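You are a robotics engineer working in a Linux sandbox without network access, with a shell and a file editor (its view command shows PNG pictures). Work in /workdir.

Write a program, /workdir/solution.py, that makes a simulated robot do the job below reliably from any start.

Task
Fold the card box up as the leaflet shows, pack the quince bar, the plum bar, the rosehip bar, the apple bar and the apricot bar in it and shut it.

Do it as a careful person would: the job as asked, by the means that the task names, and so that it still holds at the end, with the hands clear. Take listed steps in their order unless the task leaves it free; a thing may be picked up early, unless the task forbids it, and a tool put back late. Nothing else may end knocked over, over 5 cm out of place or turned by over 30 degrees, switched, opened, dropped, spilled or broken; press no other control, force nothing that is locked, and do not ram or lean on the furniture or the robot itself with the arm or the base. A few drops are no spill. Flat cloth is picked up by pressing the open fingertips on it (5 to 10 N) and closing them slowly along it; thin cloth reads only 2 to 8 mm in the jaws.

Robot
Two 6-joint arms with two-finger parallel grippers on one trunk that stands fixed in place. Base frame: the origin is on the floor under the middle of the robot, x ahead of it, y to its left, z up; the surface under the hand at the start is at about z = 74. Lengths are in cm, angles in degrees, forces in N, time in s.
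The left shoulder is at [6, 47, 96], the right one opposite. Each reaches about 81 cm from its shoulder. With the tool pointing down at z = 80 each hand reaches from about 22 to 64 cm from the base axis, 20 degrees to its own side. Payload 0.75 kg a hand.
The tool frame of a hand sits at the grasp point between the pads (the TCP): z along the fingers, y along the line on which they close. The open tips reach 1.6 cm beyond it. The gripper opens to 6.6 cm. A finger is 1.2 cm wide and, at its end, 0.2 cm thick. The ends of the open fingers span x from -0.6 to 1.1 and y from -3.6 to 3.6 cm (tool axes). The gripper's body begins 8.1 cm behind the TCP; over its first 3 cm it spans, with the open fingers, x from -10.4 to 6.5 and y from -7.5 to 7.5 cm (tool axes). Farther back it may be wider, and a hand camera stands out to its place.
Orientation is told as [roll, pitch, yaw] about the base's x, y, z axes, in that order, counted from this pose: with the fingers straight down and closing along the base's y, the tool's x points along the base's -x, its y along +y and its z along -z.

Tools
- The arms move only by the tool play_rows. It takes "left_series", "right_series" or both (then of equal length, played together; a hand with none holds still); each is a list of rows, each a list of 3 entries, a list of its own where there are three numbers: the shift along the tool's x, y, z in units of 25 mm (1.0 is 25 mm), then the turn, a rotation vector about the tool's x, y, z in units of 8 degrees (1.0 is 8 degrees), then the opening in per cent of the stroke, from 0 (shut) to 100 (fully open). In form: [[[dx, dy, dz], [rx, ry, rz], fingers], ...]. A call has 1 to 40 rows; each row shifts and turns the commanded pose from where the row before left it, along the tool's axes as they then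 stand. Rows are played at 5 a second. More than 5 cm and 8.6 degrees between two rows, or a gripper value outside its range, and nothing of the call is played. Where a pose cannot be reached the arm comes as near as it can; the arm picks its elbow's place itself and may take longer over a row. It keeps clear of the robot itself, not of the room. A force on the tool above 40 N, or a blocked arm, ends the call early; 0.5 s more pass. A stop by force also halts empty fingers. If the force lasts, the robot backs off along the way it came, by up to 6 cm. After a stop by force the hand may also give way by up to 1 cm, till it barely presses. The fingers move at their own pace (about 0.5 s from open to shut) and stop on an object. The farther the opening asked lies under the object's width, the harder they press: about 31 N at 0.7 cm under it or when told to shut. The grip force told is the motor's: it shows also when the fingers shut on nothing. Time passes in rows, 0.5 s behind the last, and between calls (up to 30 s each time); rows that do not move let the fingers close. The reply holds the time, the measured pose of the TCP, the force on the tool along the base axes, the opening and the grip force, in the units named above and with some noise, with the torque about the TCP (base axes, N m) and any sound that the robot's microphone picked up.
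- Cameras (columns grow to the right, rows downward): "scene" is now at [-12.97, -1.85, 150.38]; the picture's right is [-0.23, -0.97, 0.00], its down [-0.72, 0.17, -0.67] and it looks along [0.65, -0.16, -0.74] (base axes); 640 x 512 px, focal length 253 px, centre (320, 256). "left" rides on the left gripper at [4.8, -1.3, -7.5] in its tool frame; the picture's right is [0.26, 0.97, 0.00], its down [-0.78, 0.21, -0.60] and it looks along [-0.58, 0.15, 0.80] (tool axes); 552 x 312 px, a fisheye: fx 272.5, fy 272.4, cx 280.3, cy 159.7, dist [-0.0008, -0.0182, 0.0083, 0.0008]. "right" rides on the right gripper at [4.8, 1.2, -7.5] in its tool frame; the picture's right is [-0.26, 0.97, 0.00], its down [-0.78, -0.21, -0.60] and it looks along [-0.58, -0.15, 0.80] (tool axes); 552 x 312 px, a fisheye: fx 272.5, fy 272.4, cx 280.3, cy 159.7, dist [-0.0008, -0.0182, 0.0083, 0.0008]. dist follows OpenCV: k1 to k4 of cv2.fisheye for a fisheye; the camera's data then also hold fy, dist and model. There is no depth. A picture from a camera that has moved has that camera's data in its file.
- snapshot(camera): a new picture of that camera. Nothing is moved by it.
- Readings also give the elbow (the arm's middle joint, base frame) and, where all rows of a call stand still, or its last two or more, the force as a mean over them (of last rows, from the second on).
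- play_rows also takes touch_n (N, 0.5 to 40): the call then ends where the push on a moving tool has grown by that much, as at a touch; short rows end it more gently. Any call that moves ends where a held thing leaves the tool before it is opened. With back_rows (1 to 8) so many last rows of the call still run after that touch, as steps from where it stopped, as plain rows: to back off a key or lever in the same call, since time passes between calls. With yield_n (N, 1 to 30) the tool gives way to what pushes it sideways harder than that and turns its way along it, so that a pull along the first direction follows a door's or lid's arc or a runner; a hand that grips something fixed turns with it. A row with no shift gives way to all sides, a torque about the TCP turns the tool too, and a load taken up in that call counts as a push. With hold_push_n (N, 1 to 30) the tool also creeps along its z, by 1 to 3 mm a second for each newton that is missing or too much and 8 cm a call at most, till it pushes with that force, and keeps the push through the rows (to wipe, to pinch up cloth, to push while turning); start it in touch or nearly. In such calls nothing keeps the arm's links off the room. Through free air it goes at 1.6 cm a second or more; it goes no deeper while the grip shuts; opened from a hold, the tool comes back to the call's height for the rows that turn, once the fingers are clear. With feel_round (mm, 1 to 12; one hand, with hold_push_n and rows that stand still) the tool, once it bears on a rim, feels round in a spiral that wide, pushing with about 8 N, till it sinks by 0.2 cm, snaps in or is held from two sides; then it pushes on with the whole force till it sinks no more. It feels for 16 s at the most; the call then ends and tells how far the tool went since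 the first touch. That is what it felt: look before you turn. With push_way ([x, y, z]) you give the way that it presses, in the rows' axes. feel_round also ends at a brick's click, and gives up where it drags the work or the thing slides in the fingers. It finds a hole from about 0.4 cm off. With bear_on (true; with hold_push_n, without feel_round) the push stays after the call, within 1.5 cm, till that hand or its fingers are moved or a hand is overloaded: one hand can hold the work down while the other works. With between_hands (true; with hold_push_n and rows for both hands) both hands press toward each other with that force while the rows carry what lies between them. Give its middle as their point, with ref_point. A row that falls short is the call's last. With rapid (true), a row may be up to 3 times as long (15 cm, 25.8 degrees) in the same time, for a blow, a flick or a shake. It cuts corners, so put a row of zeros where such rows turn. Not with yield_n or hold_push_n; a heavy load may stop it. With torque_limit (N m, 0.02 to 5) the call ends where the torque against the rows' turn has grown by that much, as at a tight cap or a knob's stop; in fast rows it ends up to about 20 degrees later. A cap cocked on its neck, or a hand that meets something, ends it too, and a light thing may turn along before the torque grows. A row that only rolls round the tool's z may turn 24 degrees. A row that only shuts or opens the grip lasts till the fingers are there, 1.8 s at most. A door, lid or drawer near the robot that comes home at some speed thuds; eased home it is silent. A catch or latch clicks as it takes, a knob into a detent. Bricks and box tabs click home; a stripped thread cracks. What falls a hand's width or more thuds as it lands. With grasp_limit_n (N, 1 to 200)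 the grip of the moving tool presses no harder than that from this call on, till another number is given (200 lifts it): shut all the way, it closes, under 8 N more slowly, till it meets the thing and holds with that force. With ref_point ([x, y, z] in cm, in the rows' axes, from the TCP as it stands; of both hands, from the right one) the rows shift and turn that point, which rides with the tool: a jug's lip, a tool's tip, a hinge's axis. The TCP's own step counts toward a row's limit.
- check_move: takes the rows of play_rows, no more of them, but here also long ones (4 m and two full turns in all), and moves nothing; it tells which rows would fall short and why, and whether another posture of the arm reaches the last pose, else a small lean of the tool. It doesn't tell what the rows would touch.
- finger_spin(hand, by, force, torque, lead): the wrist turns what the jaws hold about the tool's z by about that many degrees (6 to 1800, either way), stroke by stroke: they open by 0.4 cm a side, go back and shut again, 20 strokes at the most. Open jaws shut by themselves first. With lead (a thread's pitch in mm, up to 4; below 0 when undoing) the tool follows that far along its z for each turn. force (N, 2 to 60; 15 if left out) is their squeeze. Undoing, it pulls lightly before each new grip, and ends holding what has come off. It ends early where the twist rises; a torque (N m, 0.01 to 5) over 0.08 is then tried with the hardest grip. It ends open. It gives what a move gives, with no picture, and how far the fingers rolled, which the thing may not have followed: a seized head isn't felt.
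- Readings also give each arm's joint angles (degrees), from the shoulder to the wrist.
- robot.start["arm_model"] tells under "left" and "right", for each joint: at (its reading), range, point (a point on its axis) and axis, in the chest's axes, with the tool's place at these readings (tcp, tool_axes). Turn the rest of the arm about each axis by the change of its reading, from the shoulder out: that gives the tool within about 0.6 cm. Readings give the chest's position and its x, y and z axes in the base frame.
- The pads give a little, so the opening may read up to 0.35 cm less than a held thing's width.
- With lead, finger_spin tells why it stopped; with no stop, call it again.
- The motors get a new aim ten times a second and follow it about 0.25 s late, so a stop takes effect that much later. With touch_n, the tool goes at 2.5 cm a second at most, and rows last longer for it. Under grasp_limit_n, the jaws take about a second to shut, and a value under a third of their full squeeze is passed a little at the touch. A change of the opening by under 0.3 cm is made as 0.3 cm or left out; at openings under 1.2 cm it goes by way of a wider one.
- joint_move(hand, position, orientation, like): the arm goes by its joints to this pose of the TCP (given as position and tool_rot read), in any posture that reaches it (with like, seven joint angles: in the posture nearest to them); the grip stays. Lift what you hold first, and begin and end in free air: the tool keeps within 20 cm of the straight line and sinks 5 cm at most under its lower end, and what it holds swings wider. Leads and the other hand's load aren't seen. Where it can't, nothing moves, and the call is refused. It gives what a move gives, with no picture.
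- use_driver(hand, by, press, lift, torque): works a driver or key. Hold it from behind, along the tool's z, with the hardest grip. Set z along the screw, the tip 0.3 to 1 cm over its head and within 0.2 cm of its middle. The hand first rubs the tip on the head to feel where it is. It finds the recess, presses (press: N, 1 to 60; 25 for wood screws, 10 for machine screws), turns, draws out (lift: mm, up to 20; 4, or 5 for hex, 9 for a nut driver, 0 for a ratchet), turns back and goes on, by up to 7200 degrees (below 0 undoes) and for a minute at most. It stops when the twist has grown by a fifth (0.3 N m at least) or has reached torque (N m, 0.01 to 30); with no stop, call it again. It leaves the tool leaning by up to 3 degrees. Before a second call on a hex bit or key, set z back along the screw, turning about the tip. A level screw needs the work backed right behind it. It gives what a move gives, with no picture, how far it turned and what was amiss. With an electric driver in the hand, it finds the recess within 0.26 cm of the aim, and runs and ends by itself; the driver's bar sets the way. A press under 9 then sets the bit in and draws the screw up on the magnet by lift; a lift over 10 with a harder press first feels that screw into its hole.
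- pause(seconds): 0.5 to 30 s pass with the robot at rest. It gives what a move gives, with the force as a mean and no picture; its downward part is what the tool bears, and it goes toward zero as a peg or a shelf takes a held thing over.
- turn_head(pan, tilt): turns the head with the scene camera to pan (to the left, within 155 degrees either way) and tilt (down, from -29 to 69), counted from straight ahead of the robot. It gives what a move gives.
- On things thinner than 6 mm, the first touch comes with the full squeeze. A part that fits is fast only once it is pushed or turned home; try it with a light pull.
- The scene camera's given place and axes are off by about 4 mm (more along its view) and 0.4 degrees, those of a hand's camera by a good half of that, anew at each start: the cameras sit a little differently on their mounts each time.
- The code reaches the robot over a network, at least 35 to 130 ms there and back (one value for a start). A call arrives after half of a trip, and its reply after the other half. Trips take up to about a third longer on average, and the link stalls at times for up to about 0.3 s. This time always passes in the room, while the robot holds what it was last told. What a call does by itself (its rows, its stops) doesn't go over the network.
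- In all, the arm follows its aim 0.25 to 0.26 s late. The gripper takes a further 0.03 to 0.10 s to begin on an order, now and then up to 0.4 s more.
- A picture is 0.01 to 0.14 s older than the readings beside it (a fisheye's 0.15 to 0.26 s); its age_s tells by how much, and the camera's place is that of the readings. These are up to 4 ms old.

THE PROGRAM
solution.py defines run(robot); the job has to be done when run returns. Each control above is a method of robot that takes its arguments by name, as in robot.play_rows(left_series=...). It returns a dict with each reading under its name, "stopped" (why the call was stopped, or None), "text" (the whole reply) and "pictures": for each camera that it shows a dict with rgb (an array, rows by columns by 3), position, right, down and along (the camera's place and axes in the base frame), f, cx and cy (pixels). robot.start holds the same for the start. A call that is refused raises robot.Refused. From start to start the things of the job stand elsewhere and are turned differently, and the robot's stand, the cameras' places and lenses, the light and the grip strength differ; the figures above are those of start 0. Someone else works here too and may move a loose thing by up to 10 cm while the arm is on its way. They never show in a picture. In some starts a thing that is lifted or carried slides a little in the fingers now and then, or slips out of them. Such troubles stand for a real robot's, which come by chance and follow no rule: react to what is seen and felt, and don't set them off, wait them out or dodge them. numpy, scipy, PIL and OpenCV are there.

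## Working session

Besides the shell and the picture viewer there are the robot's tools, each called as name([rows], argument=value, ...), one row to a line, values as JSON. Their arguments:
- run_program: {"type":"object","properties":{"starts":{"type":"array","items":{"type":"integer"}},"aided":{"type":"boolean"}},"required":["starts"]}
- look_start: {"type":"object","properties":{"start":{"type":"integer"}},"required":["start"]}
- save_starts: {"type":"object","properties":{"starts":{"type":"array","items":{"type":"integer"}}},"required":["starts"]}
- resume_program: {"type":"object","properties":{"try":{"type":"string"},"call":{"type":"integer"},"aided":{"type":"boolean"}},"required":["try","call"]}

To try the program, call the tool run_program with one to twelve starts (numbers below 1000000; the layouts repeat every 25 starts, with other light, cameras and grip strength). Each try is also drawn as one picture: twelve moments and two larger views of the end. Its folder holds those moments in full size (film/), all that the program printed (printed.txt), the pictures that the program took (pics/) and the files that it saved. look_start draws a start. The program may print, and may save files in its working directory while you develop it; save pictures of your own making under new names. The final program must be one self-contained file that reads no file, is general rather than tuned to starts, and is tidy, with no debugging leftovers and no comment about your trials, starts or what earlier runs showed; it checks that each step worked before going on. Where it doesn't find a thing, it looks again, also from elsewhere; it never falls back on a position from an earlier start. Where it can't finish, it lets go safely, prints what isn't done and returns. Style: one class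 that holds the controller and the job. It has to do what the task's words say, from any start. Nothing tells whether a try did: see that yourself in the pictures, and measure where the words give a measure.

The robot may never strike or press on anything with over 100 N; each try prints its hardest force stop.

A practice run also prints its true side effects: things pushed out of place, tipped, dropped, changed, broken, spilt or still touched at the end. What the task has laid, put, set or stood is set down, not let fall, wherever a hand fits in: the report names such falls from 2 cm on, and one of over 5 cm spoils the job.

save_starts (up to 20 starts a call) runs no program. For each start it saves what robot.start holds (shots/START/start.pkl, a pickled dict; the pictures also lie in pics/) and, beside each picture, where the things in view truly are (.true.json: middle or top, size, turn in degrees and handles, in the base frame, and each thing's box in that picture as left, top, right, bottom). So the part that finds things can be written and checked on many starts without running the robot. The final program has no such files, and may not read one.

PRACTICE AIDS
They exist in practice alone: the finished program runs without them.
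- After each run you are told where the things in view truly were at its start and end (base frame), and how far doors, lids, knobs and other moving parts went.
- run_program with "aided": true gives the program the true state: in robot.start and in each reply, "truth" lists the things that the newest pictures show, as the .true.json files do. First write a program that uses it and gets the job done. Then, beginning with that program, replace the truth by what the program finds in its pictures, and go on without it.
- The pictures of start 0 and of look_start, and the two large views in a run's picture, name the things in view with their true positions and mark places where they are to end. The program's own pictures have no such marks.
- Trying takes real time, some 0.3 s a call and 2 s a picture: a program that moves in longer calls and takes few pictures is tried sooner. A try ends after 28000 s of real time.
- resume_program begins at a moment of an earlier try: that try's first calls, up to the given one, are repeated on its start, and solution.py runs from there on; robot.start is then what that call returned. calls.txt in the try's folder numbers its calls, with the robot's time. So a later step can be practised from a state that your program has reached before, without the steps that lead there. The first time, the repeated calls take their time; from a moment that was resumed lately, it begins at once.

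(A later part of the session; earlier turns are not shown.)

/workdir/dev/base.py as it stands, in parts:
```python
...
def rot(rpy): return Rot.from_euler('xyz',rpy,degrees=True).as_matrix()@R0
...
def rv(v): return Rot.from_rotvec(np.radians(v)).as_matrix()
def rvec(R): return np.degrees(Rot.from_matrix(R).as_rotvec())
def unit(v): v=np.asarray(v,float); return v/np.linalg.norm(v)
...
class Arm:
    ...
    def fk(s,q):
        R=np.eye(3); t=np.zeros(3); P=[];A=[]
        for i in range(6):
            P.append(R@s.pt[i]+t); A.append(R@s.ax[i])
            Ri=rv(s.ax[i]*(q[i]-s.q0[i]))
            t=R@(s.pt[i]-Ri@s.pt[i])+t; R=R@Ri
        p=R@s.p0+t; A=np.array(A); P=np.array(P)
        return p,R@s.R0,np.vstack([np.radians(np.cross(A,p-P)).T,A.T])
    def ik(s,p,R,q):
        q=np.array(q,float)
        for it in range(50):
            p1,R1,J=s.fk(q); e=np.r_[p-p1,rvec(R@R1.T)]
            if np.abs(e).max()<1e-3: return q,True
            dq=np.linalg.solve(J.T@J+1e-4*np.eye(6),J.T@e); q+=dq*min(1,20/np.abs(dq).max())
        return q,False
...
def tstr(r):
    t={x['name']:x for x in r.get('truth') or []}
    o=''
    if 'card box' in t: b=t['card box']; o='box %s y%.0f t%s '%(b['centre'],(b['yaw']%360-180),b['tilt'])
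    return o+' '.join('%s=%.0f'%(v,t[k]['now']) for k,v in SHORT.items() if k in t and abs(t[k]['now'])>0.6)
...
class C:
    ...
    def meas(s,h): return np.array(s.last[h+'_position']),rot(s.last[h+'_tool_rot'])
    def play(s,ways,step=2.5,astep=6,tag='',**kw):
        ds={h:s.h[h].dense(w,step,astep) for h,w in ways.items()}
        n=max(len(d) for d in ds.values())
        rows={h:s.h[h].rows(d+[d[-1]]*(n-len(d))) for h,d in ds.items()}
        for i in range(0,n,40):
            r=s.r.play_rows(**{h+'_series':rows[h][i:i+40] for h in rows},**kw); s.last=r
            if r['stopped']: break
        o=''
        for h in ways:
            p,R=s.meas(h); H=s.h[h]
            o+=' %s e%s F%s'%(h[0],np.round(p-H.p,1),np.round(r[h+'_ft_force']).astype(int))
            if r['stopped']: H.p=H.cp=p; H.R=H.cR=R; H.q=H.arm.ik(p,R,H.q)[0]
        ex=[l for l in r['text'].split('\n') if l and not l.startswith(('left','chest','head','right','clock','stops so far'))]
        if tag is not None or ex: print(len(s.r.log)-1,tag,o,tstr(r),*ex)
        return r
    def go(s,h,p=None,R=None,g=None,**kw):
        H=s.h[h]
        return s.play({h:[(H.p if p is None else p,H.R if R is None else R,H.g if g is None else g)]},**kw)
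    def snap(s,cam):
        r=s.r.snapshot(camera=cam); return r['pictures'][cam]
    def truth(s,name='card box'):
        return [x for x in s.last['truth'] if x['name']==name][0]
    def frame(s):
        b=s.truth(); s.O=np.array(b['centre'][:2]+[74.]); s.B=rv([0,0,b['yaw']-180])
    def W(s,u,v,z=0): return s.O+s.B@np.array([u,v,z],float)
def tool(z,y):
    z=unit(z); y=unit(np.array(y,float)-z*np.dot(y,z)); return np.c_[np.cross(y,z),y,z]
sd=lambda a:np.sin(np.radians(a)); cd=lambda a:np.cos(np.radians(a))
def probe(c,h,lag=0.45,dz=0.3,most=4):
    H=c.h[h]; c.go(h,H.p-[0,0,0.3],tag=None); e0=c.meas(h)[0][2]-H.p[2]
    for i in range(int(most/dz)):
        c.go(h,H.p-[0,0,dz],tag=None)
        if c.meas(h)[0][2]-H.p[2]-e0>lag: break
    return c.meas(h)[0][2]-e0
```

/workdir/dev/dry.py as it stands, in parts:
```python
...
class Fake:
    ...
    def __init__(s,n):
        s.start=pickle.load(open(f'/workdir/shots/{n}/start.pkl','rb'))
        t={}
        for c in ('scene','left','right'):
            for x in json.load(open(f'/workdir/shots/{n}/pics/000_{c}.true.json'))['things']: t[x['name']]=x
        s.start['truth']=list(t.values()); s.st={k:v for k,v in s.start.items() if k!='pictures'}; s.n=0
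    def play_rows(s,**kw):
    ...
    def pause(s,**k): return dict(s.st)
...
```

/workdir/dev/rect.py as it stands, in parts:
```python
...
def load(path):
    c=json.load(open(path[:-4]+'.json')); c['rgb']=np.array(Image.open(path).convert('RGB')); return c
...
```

View /tmp/a.png

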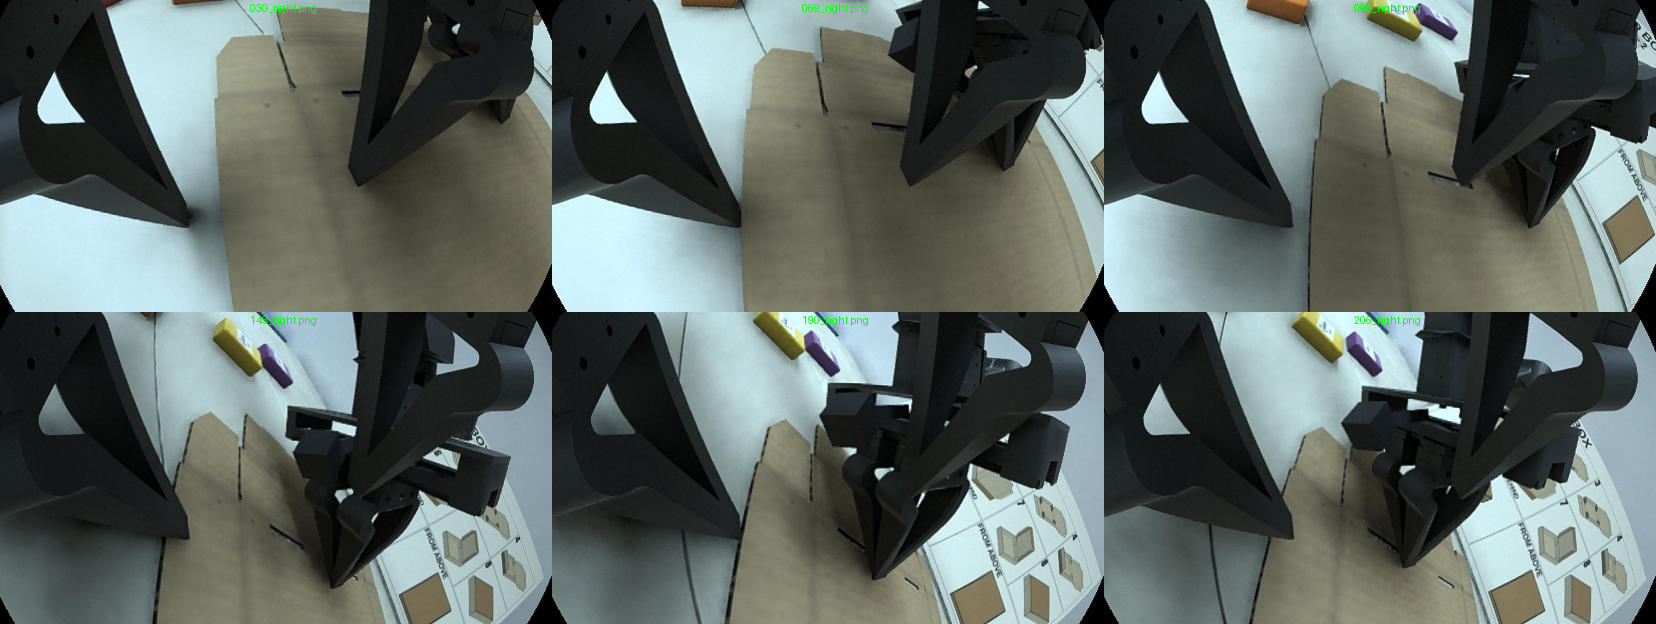

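```bash
cd /workdir && cat > /tmp/an.py <<'EOF'
exec(open('/workdir/dev/base.py').read())
import collections,re
for run in ('014_start6','008_start13','012_start6'):
    L=pickle.load(open(f'/workdir/runs/{run}/log.pkl','rb')); seen=0
    for i,(n,kw,r) in enumerate(L):
        for l in r['text'].split('\n'):
            if l.startswith(('right','left')) and not l.startswith(('right_','left_')) and 'joints allow' not in l and seen<4: print(run,i,l); seen+=1
X=[];Y=[];T=[]
for run in ('006_start13','006_start17','005_start13'):
  L=pickle.load(open(f'/workdir/runs/{run}/log.pkl','rb'))[:37 if '005' in run else None]
  for h in ('right',):
    st=L[0][2]; A=Arm(st['arm_model'][h],np.array([0,0,96.]))
    p=np.array(st[h+'_position']);R=rot(st[h+'_tool_rot']); qc=A.q0.copy()
    for i,(n,kw,r) in enumerate(L[1:],1):
        rows=kw.get(h+'_series',[])
        if not rows: continue
        for row in rows:
            p=p+R@np.array(row[0])*2.5; R=R@rv(np.array(row[1])*8); qc,_=A.ik(p,R,qc)
        q,_=A.ik(np.array(r[h+'_position']),rot(r[h+'_tool_rot']),qc)
        J=A.fk(q)[2].copy(); J[:3]*=180/np.pi/100
        X.append((J,qc-q)); Y.append(np.r_[r[h+'_ft_force'],r[h+'_ft_torque']])
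Y=np.array(Y)
for name,f in (('pinvJv',lambda J:np.linalg.pinv(J[:3].T)),('inv',lambda J:np.linalg.inv(J.T)[:3]),('3j',lambda J:np.c_[np.linalg.inv(J[:3,:3].T),np.zeros((3,3))])):
    M=np.vstack([np.c_[f(J)*d,f(J)] for J,d in X]); k=np.linalg.lstsq(M,Y[:,:3].ravel(),rcond=None)[0]
    print(name,k,np.std(M@k-Y[:,:3].ravel()),np.std(Y[:,:3]))
EOF
python3 /tmp/an.py
```

```text
014_start6 13 right hand out of reach, approached as far as the arm can: row 13 (row 13: the arm would meet the other arm; short by 0.8 cm and 3.0 degrees)
014_start6 21 right hand out of reach, approached as far as the arm can: row 1 (row 1: the arm would meet the other arm; short by 0.3 cm and 0.0 degrees)
014_start6 27 right hand out of reach, approached as far as the arm can: row 1 (row 1: the arm would meet the other arm; short by 1.0 cm and 1.0 degrees)
014_start6 61 right hand out of reach, approached as far as the arm can: row 1 (row 1: the arm would meet the other arm; short by 1.4 cm and 1.0 degrees)
008_start13 7 right hand out of reach, approached as far as the arm can: row 2 (row 2: the arm would meet the robot's body; short by 0.6 cm and 0.0 degrees)
008_start13 11 right hand out of reach, approached as far as the arm can: row 1 (row 1: the arm would meet the robot's body; short by 0.3 cm and 0.0 degrees)
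008_start13 12 right hand out of reach, approached as far as the arm can: row 1 (row 1: the arm would meet the robot's body; short by 0.3 cm and 0.0 degrees)
012_start6 32 right hand out of reach, approached as far as the arm can: row 3 (row 3: the arm would meet the other arm; short by 0.3 cm and 0.0 degrees)
pinvJv [   -0.09    -1.75    -6.62    -1.77    -1.99  2095.19     0.04    -0.74     1.38    -0.26    -1.73 -1248.66] 2.66334800207891 6.575922104373602
inv [-0.93 -2.32 -1.82  0.2   0.26 -0.01 -0.69  0.17  0.37  0.59  0.05  0.79] 1.7590856296904214 6.575922104373602
3j [-0.43 -1.38 -3.27  0.    0.    0.    0.13 -0.07  0.09  0.    0.    0.  ] 2.7553596549593524 6.575922104373602
```

```bash
cd /workdir && python3 - <<'EOF'
s=open('dev/base.py').read()
s=s.replace("""            if r['stopped']: H.p=H.cp=p; H.R=H.cR=R; H.q=H.arm.ik(p,R,H.q)[0]
""","""            if r['stopped']: H.p=H.cp=p; H.R=H.cR=R; H.q=H.arm.ik(p,R,H.q)[0]
            elif h+' hand out of reach' in r['text']:
                H.p,H.R=p,R; H.q=H.arm.ik(p,R,H.q)[0]; H.cp,H.cR,_=H.arm.fk(H.q+H.way*H.DRAG-H.BIAS)
""")
s=s.replace("""if l and not l.startswith(('left','chest','head','right','clock','stops so far'))]""","""if l and not l.startswith(('left_','chest','head','right_','clock','stops so far')) and 'joints allow' not in l]""")
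open('dev/base.py','w').write(s)
EOF
cat > dev/e3.py <<'EOF'
def main(robot):
    c=C(robot); c.frame(); W=c.W; B=c.B
    c.go('right',[42,-40,92],rot([0,0,0]),tag=None)
    RL=tool([0.4*sd(35),-0.9*sd(35),-cd(35)],[0,1,0])
    c.go('left',W(0,5,8)-1.6*RL[:,2],RL,0,tag=None)
    c.snap('scene')
    c.go('left',W(0,5,2.5)-1.6*RL[:,2],step=1,tag=None)
    print('left z',probe(c,'left',1.8,most=6)+1.6*RL[2,2]-74.3, c.last['left_ft_force'])
    for th,pre in ((0,0.4),(15,0.4),(35,0.4),(55,0.4),(55,0.8),(10,0.9)):
        c.frame(); B=c.B
        RR=B@tool([0,sd(th),-cd(th)],[0,1,0])
        tip=RR@np.array([0.25,-3.4,1.6])
        v=-37.5
        c.go('right',W(0,v,4)-tip,RR,100,tag=None)
        c.go('right',W(0,v,1.2)-tip,step=1,tag=None)
        z0=probe(c,'right')+tip[2]-74
        V=c.B[:,1]; H=c.h['right']
        ang=lambda:c.truth('card box lid flap')['now']
        es=[]
        for i in range(16):
            v+=0.25 if i else 0.6; c.go('right',W(0,v,z0-0.1)-tip,step=0.3,tag=None)
            e=(H.p-c.meas('right')[0])@V; es.append(e)
            if i>1 and e-min(es[1:])>pre: break
        print('th',th,'z0 %.2f v %.2f'%(z0,v),np.array(es),tstr(c.last),ang()); c.snap('right')
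        o=[]
        for z in np.arange(0,1.5,0.15):
            c.go('right',W(0,v+z*0.2,z0+z)-tip,step=0.3,tag=None)
            m=c.meas('right')[0]+tip
            o.append('(%.2f %.2f %.1f)'%((m-c.O)@V,m[2]-74-z0,ang()))
        print(*o)
        if ang()>5: break
        c.go('right',W(0,v,z0+3)-tip,tag=None)
    c.snap('right'); print(tstr(c.last))
EOF
cat dev/base.py dev/e3.py > solution.py; python3 - <<'EOF'
s=open('/workdir/dev/dry.py').read()
s=s.replace("        s.start['truth']=list(t.values())","        for k in ('card box lid flap','card box lid','card box left lid wing','card box right lid wing','card box left back ear','card box right back ear','card box left front ear','card box left side'): t.setdefault(k,{'name':k,'now':0})\n        s.start['truth']=list(t.values())")
open('/workdir/dev/dry.py','w').write(s)
EOF
python3 dev/dry.py 13
```

```text
dry ok 15 lines
```

run_program(starts=[13], aided=true)

```text
start 13: the program ran to its end; ended at 149 s after 173 calls; force stops 0; side effects: lt box is still touched; picture: runs/015_start13/film.png
truly, at the start (base frame, cm): card box middle [39.9, -11.9, 74.1], turned -167.0 degrees; quince bar middle [30.2, 12.1, 74.9], turned -94.0 degrees; card box inside top [40.0, -12.0, 74.3], turned -167.0 degrees; plum bar middle [52.4, 24.4, 74.9], turned -158.0 degrees; rosehip bar middle [45.9, 14.6, 74.9], turned -54.0 degrees; apple bar middle [32.7, 23.3, 74.9], turned -172.0 degrees; apricot bar middle [59.1, -1.7, 74.9], turned -130.0 degrees; card box right front ear middle [26.3, -2.9, 74.1], turned to 0.0 degrees (shut 90.0, open 0.0); card box front wall middle [37.2, -0.5, 74.1], turned to -0.0 degrees (shut 90.0, open 0.0); card box wall top middle [36.7, 1.9, 74.1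], turned to 0.0 degrees (shut 90.0, open 0.0); card box right side middle [29.0, -14.5, 74.1], turned to 0.0 degrees (shut 90.0, open 0.0); card box inner wall middle [36.1, 4.1, 74.1], turned to 0.0 degrees (shut 90.0, open 0.0); card box left front ear middle [48.1, 2.3, 74.1], turned to 0.0 degrees (shut 90.0, open 0.0); card box right back ear middle [31.7, -25.8, 74.1], turned to 0.0 degrees (shut 90.0, open 0.0); card box left side middle [50.8, -9.3, 74.1], turned to 0.0 degrees (shut 90.0, open 0.0); card box back wall middle [42.6, -23.3, 74.1], turned to -0.0 degrees (shut 90.0, open 0.0)
truly, at the end (base frame, cm): card box middle [40.4, -13.0, 74.1], turned -167.0 degrees; quince bar middle [30.2, 12.1, 74.9], turned -94.0 degrees; card box inside top [40.5, -13.1, 74.3], turned -167.0 degrees; plum bar middle [52.4, 24.4, 74.9], turned -158.0 degrees; rosehip bar middle [45.9, 14.6, 74.9], turned -54.0 degrees; apple bar middle [32.7, 23.3, 74.9], turned -172.0 degrees; apricot bar middle [59.1, -1.7, 74.9], turned -130.0 degrees; card box lid flap middle [48.0, -45.8, 74.2], turned to 0.1 degrees (shut 90.0, open 0.0); card box front wall middle [37.8, -1.5, 74.2], turned to 0.0 degrees (shut 90.0, open 0.0); card box wall top middle [37.3, 0.8, 74.2], turned to -0.0 degrees (shut 90.0, open 0.0); card box lid middle [45.6, -35.3, 74.1], turned to 0.0 degrees (shut 90.0, open 0.0); card box right side middle [29.5, -15.5, 74.2], turned to 0.0 degrees (shut 90.0, open 0.0); card box inner wall middle [36.7, 3.1, 74.2], turned to -0.0 degrees (shut 90.0, open 0.0); card box right front ear middle [26.9, -3.9, 74.2], turned to 0.0 degrees (shut 90.0, open 0.0); card box left side middle [51.4, -10.5, 74.2], turned to 0.0 degrees (shut 90.0, open 0.0);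 card box left lid wing middle [55.6, -33.3, 74.2], turned to 0.0 degrees (shut 90.0, open 0.0)
truly, parts that move: card box right front ear turns from 90 (shut) to 0 (open) degrees: 0 at the start, 0 to 0 on the way, 0 at the end; card box front wall turns from 90 (shut) to 0 (open) degrees: -0 at the start, -0 to -0 on the way, 0 at the end; card box wall top turns from 90 (shut) to 0 (open) degrees: 0 at the start, 0 to 0 on the way, -0 at the end; card box right side turns from 90 (shut) to 0 (open) degrees: 0 at the start, 0 to 0 on the way, 0 at the end; card box inner wall turns from 90 (shut) to 0 (open) degrees: 0 at the start, 0 to 0 on the way, -0 at the end; card box left front ear turns from 90 (shut) to 0 (open) degrees: 0 at the start, 0 to 0 on the way, 0 at the end; card box right back ear turns from 90 (shut) to 0 (open) degrees: 0 at the start, 0 to 0 on the way, 0 at the end; card box left side turns from 90 (shut) to 0 (open) degrees: 0 at the start, 0 to 0 on the way, 0 at the end
left z 0.5100000000000051 [-5.8, 8.5, 13.9]
th 0 z0 0.72 v -34.65 [-0.21 -0.66 -0.54 -0.58 -0.47 -0.37 -0.35 -0.36 -0.45 -0.24] box [40.4, -12.9, 74.1] y13 t0  0.0
(-34.12 -0.36 0.0) (-34.01 -0.22 0.0) (-34.00 -0.10 0.0) (-33.97 0.05 0.0) (-33.88 0.18 0.0) (-33.86 0.22 0.0) (-33.87 0.50 0.0) (-33.84 0.59 0.0) (-33.83 0.71 0.0) (-33.73 0.82 0.0)
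th 15 z0 0.55 v -36.15 [-0.57 -0.62 -0.41 -0.21] box [40.5, -12.9, 74.1] y13 t0  0.0
(-35.61 -0.35 0.0) (-35.55 -0.31 0.0) (-35.57 -0.20 0.0) (-35.56 -0.06 0.0) (-35.58 0.07 0.0) (-35.57 0.23 0.0) (-35.54 0.43 0.0) (-35.54 0.51 0.0) (-35.55 0.73 0.0) (-35.52 0.85 0.0)
th 35 z0 0.82 v -35.15 [-0.07 -0.06  0.02  0.05  0.01  0.02  0.21  0.44] box [40.5, -12.9, 74.1] y13 t0  0.0
(-35.59 -0.35 0.0) (-35.58 -0.23 0.0) (-35.54 -0.18 0.0) (-35.55 -0.03 0.0) (-35.52 0.08 0.0) (-35.53 0.24 0.0) (-35.53 0.39 0.0) (-35.52 0.52 0.0) (-35.55 0.69 0.0) (-35.50 0.82 0.0)
th 55 z0 0.87 v -34.90 [0.14 0.25 0.36 0.37 0.33 0.4  0.38 0.55 0.79] box [40.5, -13.0, 74.1] y13 t0  0.0
(-35.68 -0.17 0.0) (-35.67 -0.16 0.0) (-35.65 -0.16 0.0) (-35.65 -0.13 0.0) (-35.62 -0.02 0.0) (-35.62 0.27 0.0) (-35.63 0.32 0.0) (-35.63 0.47 0.0) (-35.63 0.66 0.0) (-35.60 0.76 0.0)
th 55 z0 0.85 v -34.40 [0.29 0.43 0.48 0.51 0.45 0.45 0.45 0.56 0.78 1.01 1.26] box [40.5, -13.0, 74.1] y13 t0  0.0
(-35.64 -0.16 0.0) (-35.61 -0.13 0.0) (-35.62 -0.15 0.0) (-35.59 -0.05 0.0) (-35.61 0.09 0.0) (-35.62 0.24 0.0) (-35.62 0.39 0.0) (-35.57 0.51 0.0) (-35.60 0.65 0.0) (-35.59 0.80 0.0)
th 10 z0 0.51 v -34.90 [-0.2  -0.3  -0.35 -0.23 -0.24 -0.16  0.08  0.32  0.57] box [40.5, -13.0, 74.1] y13 t0  0.1
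(-35.46 -0.27 0.1) (-35.48 -0.18 0.1) (-35.48 0.01 0.1) (-35.45 0.16 0.1) (-35.43 0.34 0.1) (-35.44 0.44 0.1) (-35.42 0.60 0.1) (-35.44 0.75 0.1) (-35.42 0.86 0.1) (-35.42 1.04 0.1)
box [40.4, -13.0, 74.1] y13 t0
```

```bash
cd /workdir && python3 - <<'EOF'
s=open('dev/e3.py').read()
s=s.replace("((0,0.4),(15,0.4),(35,0.4),(55,0.4),(55,0.8),(10,0.9))","((35,0.5),(55,0.6),(10,0.7))")
s=s.replace("np.arange(0,1.5,0.15)","np.arange(0,2.7,0.22)")
s=s.replace("            o.append(","            if th==35: c.snap('right')\n            o.append(")
open('dev/e3.py','w').write(s)
EOF
cat dev/base.py dev/e3.py > solution.py
```

```text
(no output)
```

run_program(starts=[13], aided=true)

```text
start 13: the program ran to its end; ended at 94 s after 118 calls; force stops 0; side effects: lt box is still touched; lt box flap is still touched; picture: runs/016_start13/film.png
truly, at the start (base frame, cm): card box middle [39.9, -11.9, 74.1], turned -167.0 degrees; quince bar middle [30.2, 12.1, 74.9], turned -94.0 degrees; card box inside top [40.0, -12.0, 74.3], turned -167.0 degrees; plum bar middle [52.4, 24.4, 74.9], turned -158.0 degrees; rosehip bar middle [45.9, 14.6, 74.9], turned -54.0 degrees; apple bar middle [32.7, 23.3, 74.9], turned -172.0 degrees; apricot bar middle [59.1, -1.7, 74.9], turned -130.0 degrees; card box right front ear middle [26.3, -2.9, 74.1], turned to 0.0 degrees (shut 90.0, open 0.0); card box front wall middle [37.2, -0.5, 74.1], turned to -0.0 degrees (shut 90.0, open 0.0); card box wall top middle [36.7, 1.9, 74.1], turned to 0.0 degrees (shut 90.0, open 0.0); card box right side middle [29.0, -14.5, 74.1], turned to 0.0 degrees (shut 90.0, open 0.0); card box inner wall middle [36.1, 4.1, 74.1], turned to 0.0 degrees (shut 90.0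, open 0.0); card box left front ear middle [48.1, 2.3, 74.1], turned to 0.0 degrees (shut 90.0, open 0.0); card box right back ear middle [31.7, -25.8, 74.1], turned to 0.0 degrees (shut 90.0, open 0.0); card box left side middle [50.8, -9.3, 74.1], turned to 0.0 degrees (shut 90.0, open 0.0); card box back wall middle [42.6, -23.3, 74.1], turned to -0.0 degrees (shut 90.0, open 0.0)
truly, at the end (base frame, cm): card box middle [40.4, -12.9, 74.1], turned -167.0 degrees; quince bar middle [30.2, 12.1, 74.9], turned -94.0 degrees; card box inside top [40.4, -13.0, 74.3], turned -167.0 degrees; plum bar middle [52.4, 24.4, 74.9], turned -158.0 degrees; rosehip bar middle [45.9, 14.6, 74.9], turned -54.0 degrees; apple bar middle [32.7, 23.3, 74.9], turned -172.0 degrees; apricot bar middle [59.1, -1.7, 74.9], turned -130.0 degrees; card box lid flap middle [48.1, -45.5, 77.0], turned to 0.5 degrees (shut 90.0, open 0.0); card box front wall middle [37.7, -1.5, 74.2], turned to 0.0 degrees (shut 90.0, open 0.0); card box wall top middle [37.1, 0.8, 74.2], turned to -0.0 degrees (shut 90.0, open 0.0); card box lid middle [45.7, -35.1, 75.6], turned to 3.9 degrees (shut 90.0, open 0.0); card box right side middle [29.5, -15.5, 74.2], turned to 0.0 degrees (shut 90.0, open 0.0); card box inner wall middle [36.6, 3.1, 74.2], turned to -0.0 degrees (shut 90.0, open 0.0); card box right front ear middle [26.7, -3.9, 74.2], turned to 0.0 degrees (shut 90.0, open 0.0); card box left side middle [51.3, -10.3, 74.2], turned to 0.0 degrees (shut 90.0, open 0.0); card box left lid wing middle [55.7, -33.0, 75.6], turned to 0.0 degrees (shut 90.0, open 0.0)
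truly, parts that move: card box right front ear turns from 90 (shut) to 0 (open) degrees: 0 at the start, 0 to 0 on the way, 0 at the end; card box front wall turns from 90 (shut) to 0 (open) degrees: -0 at the start, -0 to -0 on the way, 0 at the end; card box wall top turns from 90 (shut) to 0 (open) degrees: 0 at the start, 0 to 0 on the way, -0 at the end; card box right side turns from 90 (shut) to 0 (open) degrees: 0 at the start, 0 to 0 on the way, 0 at the end; card box inner wall turns from 90 (shut) to 0 (open) degrees: 0 at the start, 0 to 0 on the way, -0 at the end; card box left front ear turns from 90 (shut) to 0 (open) degrees: 0 at the start, 0 to 0 on the way, 0 at the end; card box right back ear turns from 90 (shut) to 0 (open) degrees: 0 at the start, 0 to 0 on the way, 0 at the end; card box left side turns from 90 (shut) to 0 (open) degrees: 0 at the start, 0 to 0 on the way, 0 at the end
left z 0.5300000000000011 [-7.3, 10.2, 13.3]
th 35 z0 0.80 v -35.15 [-0.03  0.08  0.06  0.07 -0.17  0.05  0.29  0.54] box [40.3, -12.8, 74.1] y13 t0  -0.0
(-35.66 -0.34 -0.0) (-35.64 -0.32 -0.0) (-35.61 -0.14 -0.0) (-35.64 0.04 -0.0) (-35.63 0.22 -0.0) (-35.62 0.53 0.0) (-35.60 0.74 0.0) (-35.59 0.94 0.0) (-35.59 1.19 0.0) (-35.58 1.39 0.1) (-35.56 1.63 0.1) (-35.54 1.80 0.2) (-35.52 2.04 0.2)
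th 55 z0 0.86 v -34.65 [0.15 0.35 0.5  0.51 0.36 0.46 0.38 0.61 0.84 1.07] box [40.4, -12.9, 74.1] y14 t0  0.4
(-35.72 -0.16 0.4) (-35.73 -0.16 0.4) (-35.73 -0.10 0.4) (-35.70 0.05 0.4) (-35.72 0.22 0.4) (-35.70 0.51 0.4) (-35.69 0.72 0.4) (-35.69 0.98 0.4) (-35.67 1.19 0.4) (-35.66 1.40 0.4) (-35.62 1.63 0.4) (-35.60 1.88 0.4) (-35.60 2.12 0.4)
th 10 z0 0.49 v -34.90 [-0.12 -0.28 -0.18 -0.21 -0.25 -0.14  0.1   0.34  0.59] box [40.4, -12.9, 74.1] y14 t0  0.5
(-35.50 -0.30 0.5) (-35.44 -0.22 0.5) (-35.46 -0.07 0.5) (-35.44 0.23 0.5) (-35.46 0.43 0.5) (-35.42 0.71 0.5) (-35.42 0.89 0.5) (-35.42 1.06 0.5) (-35.40 1.34 0.5) (-35.37 1.52 0.5) (-35.34 1.78 0.5) (-35.30 2.03 0.5) (-35.31 2.22 0.5)
box [40.4, -12.9, 74.1] y13 t0 Lid=4
```

```bash
cd /workdir && cat > dev/e5.py <<'EOF'
def main(robot):
    c=C(robot); c.frame(); W=c.W; B=c.B
    c.go('left',[34,25,95],rot([0,0,0]),tag=None)
    c.snap('scene')
    RR=rot([0,0,23]); 
    c.go('right',W(0,-10,8),RR,100,tag=None)
    c.go('right',W(0,-10,3.2),step=1,tag=None)
    z=probe(c,'right',1.2,most=6); H=c.h['right']; print('z',z,tstr(c.last))
    c.O=np.array([43,-12,74.]); c.B=rv([0,0,-30]); p=W(0,-10,0); p[2]=H.p[2]
    c.go('right',p,rot([0,0,-30]),step=1,astep=3,tag='drag')
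    c.go('right',p+[0,0,6],tag='up'); c.frame(); B=c.B
    RR=B@tool([-sd(25),0,-cd(25)],[0,1,0])
    c.go('right',W(4,-2,4)-1.6*RR[:,2],RR,0,tag=None)
    c.go('right',W(4,-2,1.8)-1.6*RR[:,2],tag=None)
    print('hold z',probe(c,'right',1.8,most=6)+1.6*RR[2,2]-74.3, c.last['right_ft_force'])
    for th,pre in ((35,0.6),(50,0.8),(20,0.8),(50,1.2)):
        c.frame(); B=c.B
        RL=B@tool([sd(th),0,-cd(th)],[-1,0,0])
        tip=RL@np.array([0.25,3.4,1.6])
        u=-15.5; v=-1
        c.go('left',W(u,v,4)-tip,RL,100,tag=None)
        c.go('left',W(u,v,1.2)-tip,step=1,tag=None)
        z0=probe(c,'left')+tip[2]-74
        U=c.B[:,0]; H=c.h['left']
        ang=lambda:c.truth('card box right side')['now']
        es=[]
        for i in range(16):
            u+=0.25 if i else 0.6; c.go('left',W(u,v,z0-0.1)-tip,step=0.3,tag=None)
            e=(H.p-c.meas('left')[0])@U; es.append(e)
            if i>1 and e-min(es[1:])>pre: break
        print('th',th,'z0 %.2f u %.2f'%(z0,u),np.array(es),tstr(c.last),ang()); c.snap('left')
        o=[]
        for z in np.arange(0,2.3,0.22):
            c.go('left',W(u+z*0.2,v,z0+z)-tip,step=0.3,tag=None)
            m=c.meas('left')[0]+tip
            o.append('(%.2f %.2f %.1f)'%((m-c.O)@U,m[2]-74-z0,ang()))
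        print(*o)
        if ang()>5: break
        c.go('left',W(u,v,z0+3)-tip,tag=None)
    c.snap('left')
    if ang()>5:
      for u in (-11,-10,-9.3,-8.5,-7.5,-6.8):
        c.go('left',W(u,v,z0+2.2)-tip,step=0.5,tag='u%s'%u)
        c.go('left',W(-14,v,z0+2.0)-tip,step=0.5,tag='back')
      for i in range(2): print(tstr(robot.pause(seconds=8)))
    c.snap('left');c.snap('scene')
EOF
cat dev/base.py dev/e5.py > solution.py; sed -i 's/c.go(.right.,p+\[0,0,6\],tag=.up.); c.frame()/c.go("right",p+[0,0,6],tag="up"); DRY or c.frame()/; s/        c.frame(); B=c.B/        DRY or c.frame(); B=c.B/' dev/e5.py; echo "DRY=os.getcwd()=='/tmp/dry'" >> dev/base.py; cat dev/base.py dev/e5.py > solution.py; python3 dev/dry.py 17
```

```text
0
(-10.61 1.05 0.0) (-10.38 1.53 0.0) (-10.34 1.75 0.0) (-10.30 1.97 0.0) (-10.26 2.19 0.0) (-10.22 2.41 0.0) (-10.18 2.64 0.0) (-10.14 2.86 0.0) (-10.10 3.08 0.0) (-10.06 3.30 0.0) (-10.02 3.52 0.0)

  File "/workdir/solution.py", line 139, in main
RuntimeError: unreachable left [31.55 -6.26 80.2 ] [ 73.91  43.74  86.11 -66.2   32.36 186.62]
```

```bash
cd /workdir && sed -i 's/RL=B@tool(\[sd(th),0,-cd(th)\],\[-1,0,0\])/RL=B@tool([sd(th),0,-cd(th)],[1,0,0])/; s/tip=RL@np.array(\[0.25,3.4,1.6\])/tip=RL@np.array([0.25,-3.4,1.6])/' dev/e5.py; cat dev/base.py dev/e5.py > solution.py; python3 dev/dry.py 17 | tail -2
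```

```text
dry ok 13 lines
```

run_program(starts=[17], aided=true)

```text
start 17: the program crashed; ended at 30 s after 27 calls; force stops 0; side effects: lt box is still touched; picture: runs/017_start17/film.png
truly, at the start (base frame, cm): card box middle [39.1, -7.8, 74.1], turned -157.0 degrees; quince bar middle [28.5, 38.4, 74.9], turned 13.0 degrees; card box inside top [39.2, -8.0, 74.3], turned -157.0 degrees; plum bar middle [28.1, 20.6, 74.9], turned 16.0 degrees; rosehip bar middle [50.7, 30.2, 74.9], turned 154.0 degrees; apple bar middle [39.4, 19.3, 74.9], turned 113.0 degrees; apricot bar middle [51.6, 16.4, 74.9], turned 176.0 degrees; card box right side middle [28.8, -12.1, 74.1], turned to 0.0 degrees (shut 90.0, open 0.0); card box front wall middle [34.6, 3.0, 74.1], turned to -0.0 degrees (shut 90.0, open 0.0); card box right front ear middle [24.2, -1.1, 74.1], turned to 0.0 degrees (shut 90.0, open 0.0); card box wall top middle [33.7, 5.2, 74.1], turned to 0.0 degrees (shut 90.0, open 0.0); card box inner wall middle [32.8, 7.4, 74.1], turned to 0.0 degrees (shut 90.0, open 0.0); card box back wall middle [43.6, -18.7, 74.1], turned to -0.0 degrees (shut 90.0, open 0.0); card box left side middle [49.5, -3.5, 74.1], turned to 0.0 degrees (shut 90.0, open 0.0); card box right back ear middle [33.2, -22.9, 74.1], turned to 0.0 degrees (shut 90.0, open 0.0); card box left front ear middle [44.9, 7.4, 74.1], turned to 0.0 degrees (shut 90.0, open 0.0)
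truly, at the end (base frame, cm): card box middle [34.4, -8.8, 74.1], turned -163.0 degrees; quince bar middle [28.5, 38.4, 74.9], turned 13.0 degrees; card box inside top [34.4, -9.0, 74.3], turned -163.0 degrees; plum bar middle [28.1, 20.6, 74.9], turned 16.0 degrees; rosehip bar middle [50.7, 30.2, 74.9], turned 154.0 degrees; apple bar middle [39.4, 19.3, 74.9], turned 113.0 degrees; apricot bar middle [51.6, 16.4, 74.9], turned 176.0 degrees; card box left side middle [45.1, -5.5, 74.2], turned to 0.0 degrees (shut 90.0, open 0.0); card box back wall middle [37.9, -20.0, 74.1], turned to 0.0 degrees (shut 90.0, open 0.0); card box left back ear middle [48.5, -16.6, 74.2], turned to 0.0 degrees (shut 90.0, open 0.0); card box front wall middle [30.9, 2.4, 74.2], turned to 0.0 degrees (shut 90.0, open 0.0); card box left front ear middle [41.5, 5.9, 74.2], turned to 0.0 degrees (shut 90.0, open 0.0); card box right side middle [23.7, -12.2, 74.2], turned to 0.0 degrees (shut 90.0, open 0.0); card box wall top middle [30.1, 4.6, 74.2], turned to -0.0 degrees (shut 90.0, open 0.0); card box inner wall middle [29.4, 6.9, 74.2], turned to -0.0 degrees (shut 90.0, open 0.0); card box right back ear middle [27.2, -23.3, 74.2], turned to 0.0 degrees (shut 90.0, open 0.0)
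truly, parts that move: card box right side turns from 90 (shut) to 0 (open) degrees: 0 at the start, 0 to 0 on the way, 0 at the end; card box front wall turns from 90 (shut) to 0 (open) degrees: -0 at the start, -0 to -0 on the way, 0 at the end; card box right front ear turns from 90 (shut) to 0 (open) degrees: 0 at the start, 0 to 0 on the way, 0 at the end; card box wall top turns from 90 (shut) to 0 (open) degrees: 0 at the start, 0 to 0 on the way, -0 at the end; card box inner wall turns from 90 (shut) to 0 (open) degrees: 0 at the start, 0 to 0 on the way, -0 at the end; card box back wall turns from 90 (shut) to 0 (open) degrees: -0 at the start, -0 to -0 on the way, 0 at the end; card box left side turns from 90 (shut) to 0 (open) degrees: 0 at the start, 0 to 0 on the way, 0 at the end; card box right back ear turns from 90 (shut) to 0 (open) degrees: 0 at the start, 0 to 0 on the way, 0 at the end
z 75.94000000000001 box [39.5, -7.6, 74.1] y23 t0 
14 drag  r e[1.3 0.7 1.7] F[11  4  9] box [34.6, -8.9, 74.1] y18 t0 
15 up  r e[-0.   0.4  0.1] F[ 1  1 -5] box [34.2, -9.0, 74.2] y17 t0 
hold z 0.46000000000000796 [-12.8, -14.1, 20.6]
Traceback (most recent call last):
  File "solution.py", line 23, in run
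    try: main(robot)
         ~~~~^^^^^^^
  File "solution.py", line 139, in main
    c.go('left',W(u,v,4)-tip,RL,100,tag=None)
    ~~~~^^^^^^^^^^^^^^^^^^^^^^^^^^^^^^^^^^^^^
  File "solution.py", line 101, in go
    return s.play({h:[(H.p if p is None else p,H.R if R is None else R,H.g if g is None else g)]},**kw)
           ~~~~~~^^^^^^^^^^^^^^^^^^^^^^^^^^^^^^^^^^^^^^^^^^^^^^^^^^^^^^^^^^^^^^^^^^^^^^^^^^^^^^^^^^^^^^
  File "solution.py", line 85, in play
    rows={h:s.h[h].rows(d+[d[-1]]*(n-len(d))) for h,d in ds.items()}
            ~~~~~~~~~~~^^^^^^^^^^^^^^^^^^^^^^
  File "solution.py", line 71, in rows
    if not ok or np.any(q<s.arm.lim[:,0]) or np.any(q>s.arm.lim[:,1]): raise RuntimeError('unreachable %s %s %s'%(s.name,p,q))
                                                                       ^^^^^^^^^^^^^^^^^^^^^^^^^^^^^^^^^^^^^^^^^^^^^^^^^^^^^^^
RuntimeError: unreachable left [23.09 -9.65 82.79] [ 83.07  82.09  -2.7  -31.65 106.52  11.02]
```

```bash
cd /workdir && cat >> dev/base.py <<'EOF'
def lean(h,P,tilt):
    d=P[:2]-np.array([6,47 if h=='left' else -47]); d=unit(d)
    return tool([d[0]*sd(tilt),d[1]*sd(tilt),-cd(tilt)],[0,1,0] if tilt==0 else np.array([-d[1],d[0],0]))
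def drag2(c,O,yaw,a=(0,12),b=(0,-18)):
    c.frame(); O0=c.O.copy(); y0=rvec(c.B)[2]; zs={}; Rs={}
    for h,pt,t in (('left',a,30),('right',b,0)):
        P=c.W(*pt); R=Rs[h]=lean(h,P,t)
        c.go(h,P+[0,0,8]-1.6*R[:,2],R,0,tag=None); c.go(h,P+[0,0,2]-1.6*R[:,2],tag=None); probe(c,h,0.7); zs[h]=c.h[h].p[2]
    ways={'left':[],'right':[]}
    for t in np.linspace(0,1,21)[1:]:
        c.O=O0+(np.array(O)-O0)*t; c.B=rv([0,0,y0+(yaw-y0)*t])
        for h,pt in (('left',a),('right',b)):
            p=c.W(*pt)-1.6*Rs[h][:,2]; p[2]=zs[h]; ways[h].append((p,Rs[h],0))
    c.play(ways,step=3,tag='drag')
    c.play({h:[(c.h[h].p+[0,0,6],Rs[h],0)] for h in ways},tag='up')
    DRY or c.frame()
EOF
python3 - <<'EOF'
s=open('/workdir/dev/e5.py').read()
i=s.index("    RR=rot([0,0,23])"); j=s.index("    RR=B@tool([-sd(25)")
s=s[:i]+"    drag2(c,[43,-12,74],-30); B=c.B\n    c.go('left',[34,10,90],rot([0,0,0]),tag=None)\n"+s[j:]
open('/workdir/dev/e5.py','w').write(s)
EOF
cat dev/base.py dev/e5.py > solution.py; python3 dev/dry.py 17 | tail -2
```

```text
dry ok 12 lines
```

run_program(starts=[17], aided=true)

```text
start 17: the program ran to its end; ended at 185 s after 205 calls; force stops 0; side effects: lt box is still touched; picture: runs/018_start17/film.png
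truly, at the start (base frame, cm): card box middle [39.1, -7.8, 74.1], turned -157.0 degrees; quince bar middle [28.5, 38.4, 74.9], turned 13.0 degrees; card box inside top [39.2, -8.0, 74.3], turned -157.0 degrees; plum bar middle [28.1, 20.6, 74.9], turned 16.0 degrees; rosehip bar middle [50.7, 30.2, 74.9], turned 154.0 degrees; apple bar middle [39.4, 19.3, 74.9], turned 113.0 degrees; apricot bar middle [51.6, 16.4, 74.9], turned 176.0 degrees; card box right side middle [28.8, -12.1, 74.1], turned to 0.0 degrees (shut 90.0, open 0.0); card box front wall middle [34.6, 3.0, 74.1], turned to -0.0 degrees (shut 90.0, open 0.0); card box right front ear middle [24.2, -1.1, 74.1], turned to 0.0 degrees (shut 90.0, open 0.0); card box wall top middle [33.7, 5.2, 74.1], turned to 0.0 degrees (shut 90.0, open 0.0); card box inner wall middle [32.8, 7.4, 74.1], turned to 0.0 degrees (shut 90.0, open 0.0); card box back wall middle [43.6, -18.7, 74.1], turned to -0.0 degrees (shut 90.0, open 0.0); card box left side middle [49.5, -3.5, 74.1], turned to 0.0 degrees (shut 90.0, open 0.0); card box right back ear middle [33.2, -22.9, 74.1], turned to 0.0 degrees (shut 90.0, open 0.0); card box left front ear middle [44.9, 7.4, 74.1], turned to 0.0 degrees (shut 90.0, open 0.0)
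truly, at the end (base frame, cm): card box middle [40.7, -10.3, 74.1], turned 169.0 degrees; card box inside top [40.7, -10.5, 74.3], turned 169.0 degrees; plum bar middle [28.1, 20.6, 74.9], turned 16.0 degrees; rosehip bar middle [50.7, 30.2, 74.9], turned 154.0 degrees; apple bar middle [39.4, 19.3, 74.9], turned 113.0 degrees; apricot bar middle [51.6, 16.4, 74.9], turned 176.0 degrees; card box left side middle [51.7, -12.4, 74.2], turned to 0.0 degrees (shut 90.0, open 0.0); card box back wall middle [38.5, -21.8, 74.1], turned to 0.0 degrees (shut 90.0, open 0.0); card box left back ear middle [49.6, -23.8, 74.2], turned to 0.0 degrees (shut 90.0, open 0.0); card box right side middle [29.7, -8.2, 74.2], turned to 0.0 degrees (shut 90.0, open 0.0); card box front wall middle [42.8, 1.2, 74.1], turned to -0.0 degrees (shut 90.0, open 0.0); card box left front ear middle [53.9, -0.7, 74.2], turned to 0.0 degrees (shut 90.0, open 0.0); card box wall top middle [43.3, 3.6, 74.2], turned to 0.1 degrees (shut 90.0, open 0.0); card box right back ear middle [27.6, -19.7, 74.2], turned to 0.0 degrees (shut 90.0, open 0.0); card box inner wall middle [43.7, 5.9, 74.2], turned to -0.0 degrees (shut 90.0, open 0.0); card box right front ear middle [31.9, 3.4, 74.2], turned to 0.0 degrees (shut 90.0, open 0.0)
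truly, parts that move: card box right side turns from 90 (shut) to 0 (open) degrees: 0 at the start, 0 to 0 on the way, 0 at the end; card box front wall turns from 90 (shut) to 0 (open) degrees: -0 at the start, -0 to -0 on the way, -0 at the end; card box right front ear turns from 90 (shut) to 0 (open) degrees: 0 at the start, 0 to 0 on the way, 0 at the end; card box wall top turns from 90 (shut) to 0 (open) degrees: 0 at the start, 0 to 0.1 on the way, 0.1 at the end; card box inner wall turns from 90 (shut) to 0 (open) degrees: 0 at the start, 0 to 0 on the way, -0 at the end; card box back wall turns from 90 (shut) to 0 (open) degrees: -0 at the start, -0 to -0 on the way, 0 at the end; card box left side turns from 90 (shut) to 0 (open) degrees: 0 at the start, 0 to 0 on the way, 0 at the end; card box right back ear turns from 90 (shut) to 0 (open) degrees: 0 at the start, 0 to 0 on the way, 0 at the end
egrees)
162 None  l e[0.  0.  0.3] F[ 2 -6  0] box [40.7, -10.3, 74.1] y-11 t0  left hand out of reach, approached as far as the arm can: row 1 (row 1: the arm would meet the robot's body; short by 0.4 cm and 0.0 degrees)
163 None  l e[-0.   0.   0.3] F[ 3 -6  1] box [40.7, -10.3, 74.1] y-11 t0  left hand out of reach, approached as far as the arm can: row 1 (row 1: the arm would meet the robot's body; short by 0.3 cm and 0.0 degrees)
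164 None  l e[0.  0.  0.3] F[ 2 -5  2] box [40.7, -10.3, 74.1] y-11 t0  left hand out of reach, approached as far as the arm can: row 1 (row 1: the arm would meet the robot's body; short by 0.4 cm and 0.0 degrees)
165 None  l e[-0.   0.   0.3] F[ 3 -5  2] box [40.7, -10.3, 74.1] y-11 t0  left hand out of reach, approached as far as the arm can: row 1 (row 1: the arm would meet the robot's body; short by 0.4 cm and 0.0 degrees)
166 None  l e[0.  0.  0.3] F[ 2 -5  2] box [40.7, -10.3, 74.1] y-11 t0  left hand out of reach, approached as far as the arm can: row 1 (row 1: the arm would meet the robot's body; short by 0.3 cm and 0.0 degrees)
167 None  l e[0.  0.  0.3] F[ 2 -5  2] box [40.7, -10.3, 74.1] y-11 t0  left hand out of reach, approached as far as the arm can: row 1 (row 1: the arm would meet the robot's body; short by 0.4 cm and 0.0 degrees)
168 None  l e[-0.   0.   0.3] F[ 2 -5  2] box [40.7, -10.3, 74.1] y-11 t0  left hand out of reach, approached as far as the arm can: row 1 (row 1: the arm would meet the robot's body; short by 0.4 cm and 0.0 degrees)
169 None  l e[0.  0.  0.3] F[ 1 -4  1] box [40.7, -10.3, 74.1] y-11 t0  left hand out of reach, approached as far as the arm can: row 1 (row 1: the arm would meet the robot's body; short by 0.4 cm and 0.0 degrees)
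171 None  l e[-0.   0.   0.6] F[ 2 -4  2] box [40.7, -10.3, 74.1] y-11 t0  left hand out of reach, approached as far as the arm can: row 1 (row 1: the arm would meet the robot's body; short by 0.3 cm and 0.0 degrees)
172 None  l e[0.  0.  0.3] F[ 2 -3  1] box [40.7, -10.3, 74.1] y-11 t0  left hand out of reach, approached as far as the arm can: row 1 (row 1: the arm would meet the robot's body; short by 0.3 cm and 0.0 degrees)
th 50 z0 6.32 u -11.15 [0.52 0.42 0.41 0.49 0.46 0.49 0.47 0.45 0.44 0.48 0.48 0.41 0.53 0.44 0.49 0.41] box [40.7, -10.3, 74.1] y-11 t0  0.0
(-11.48 0.99 0.0) (-11.48 1.04 0.0) (-11.43 1.03 0.0) (-11.44 1.15 0.0) (-11.44 1.39 0.0) (-11.40 1.53 0.0) (-11.32 1.87 0.0) (-11.34 1.92 0.0) (-11.25 2.34 0.0) (-11.22 2.42 0.0) (-11.13 2.66 0.0)
```

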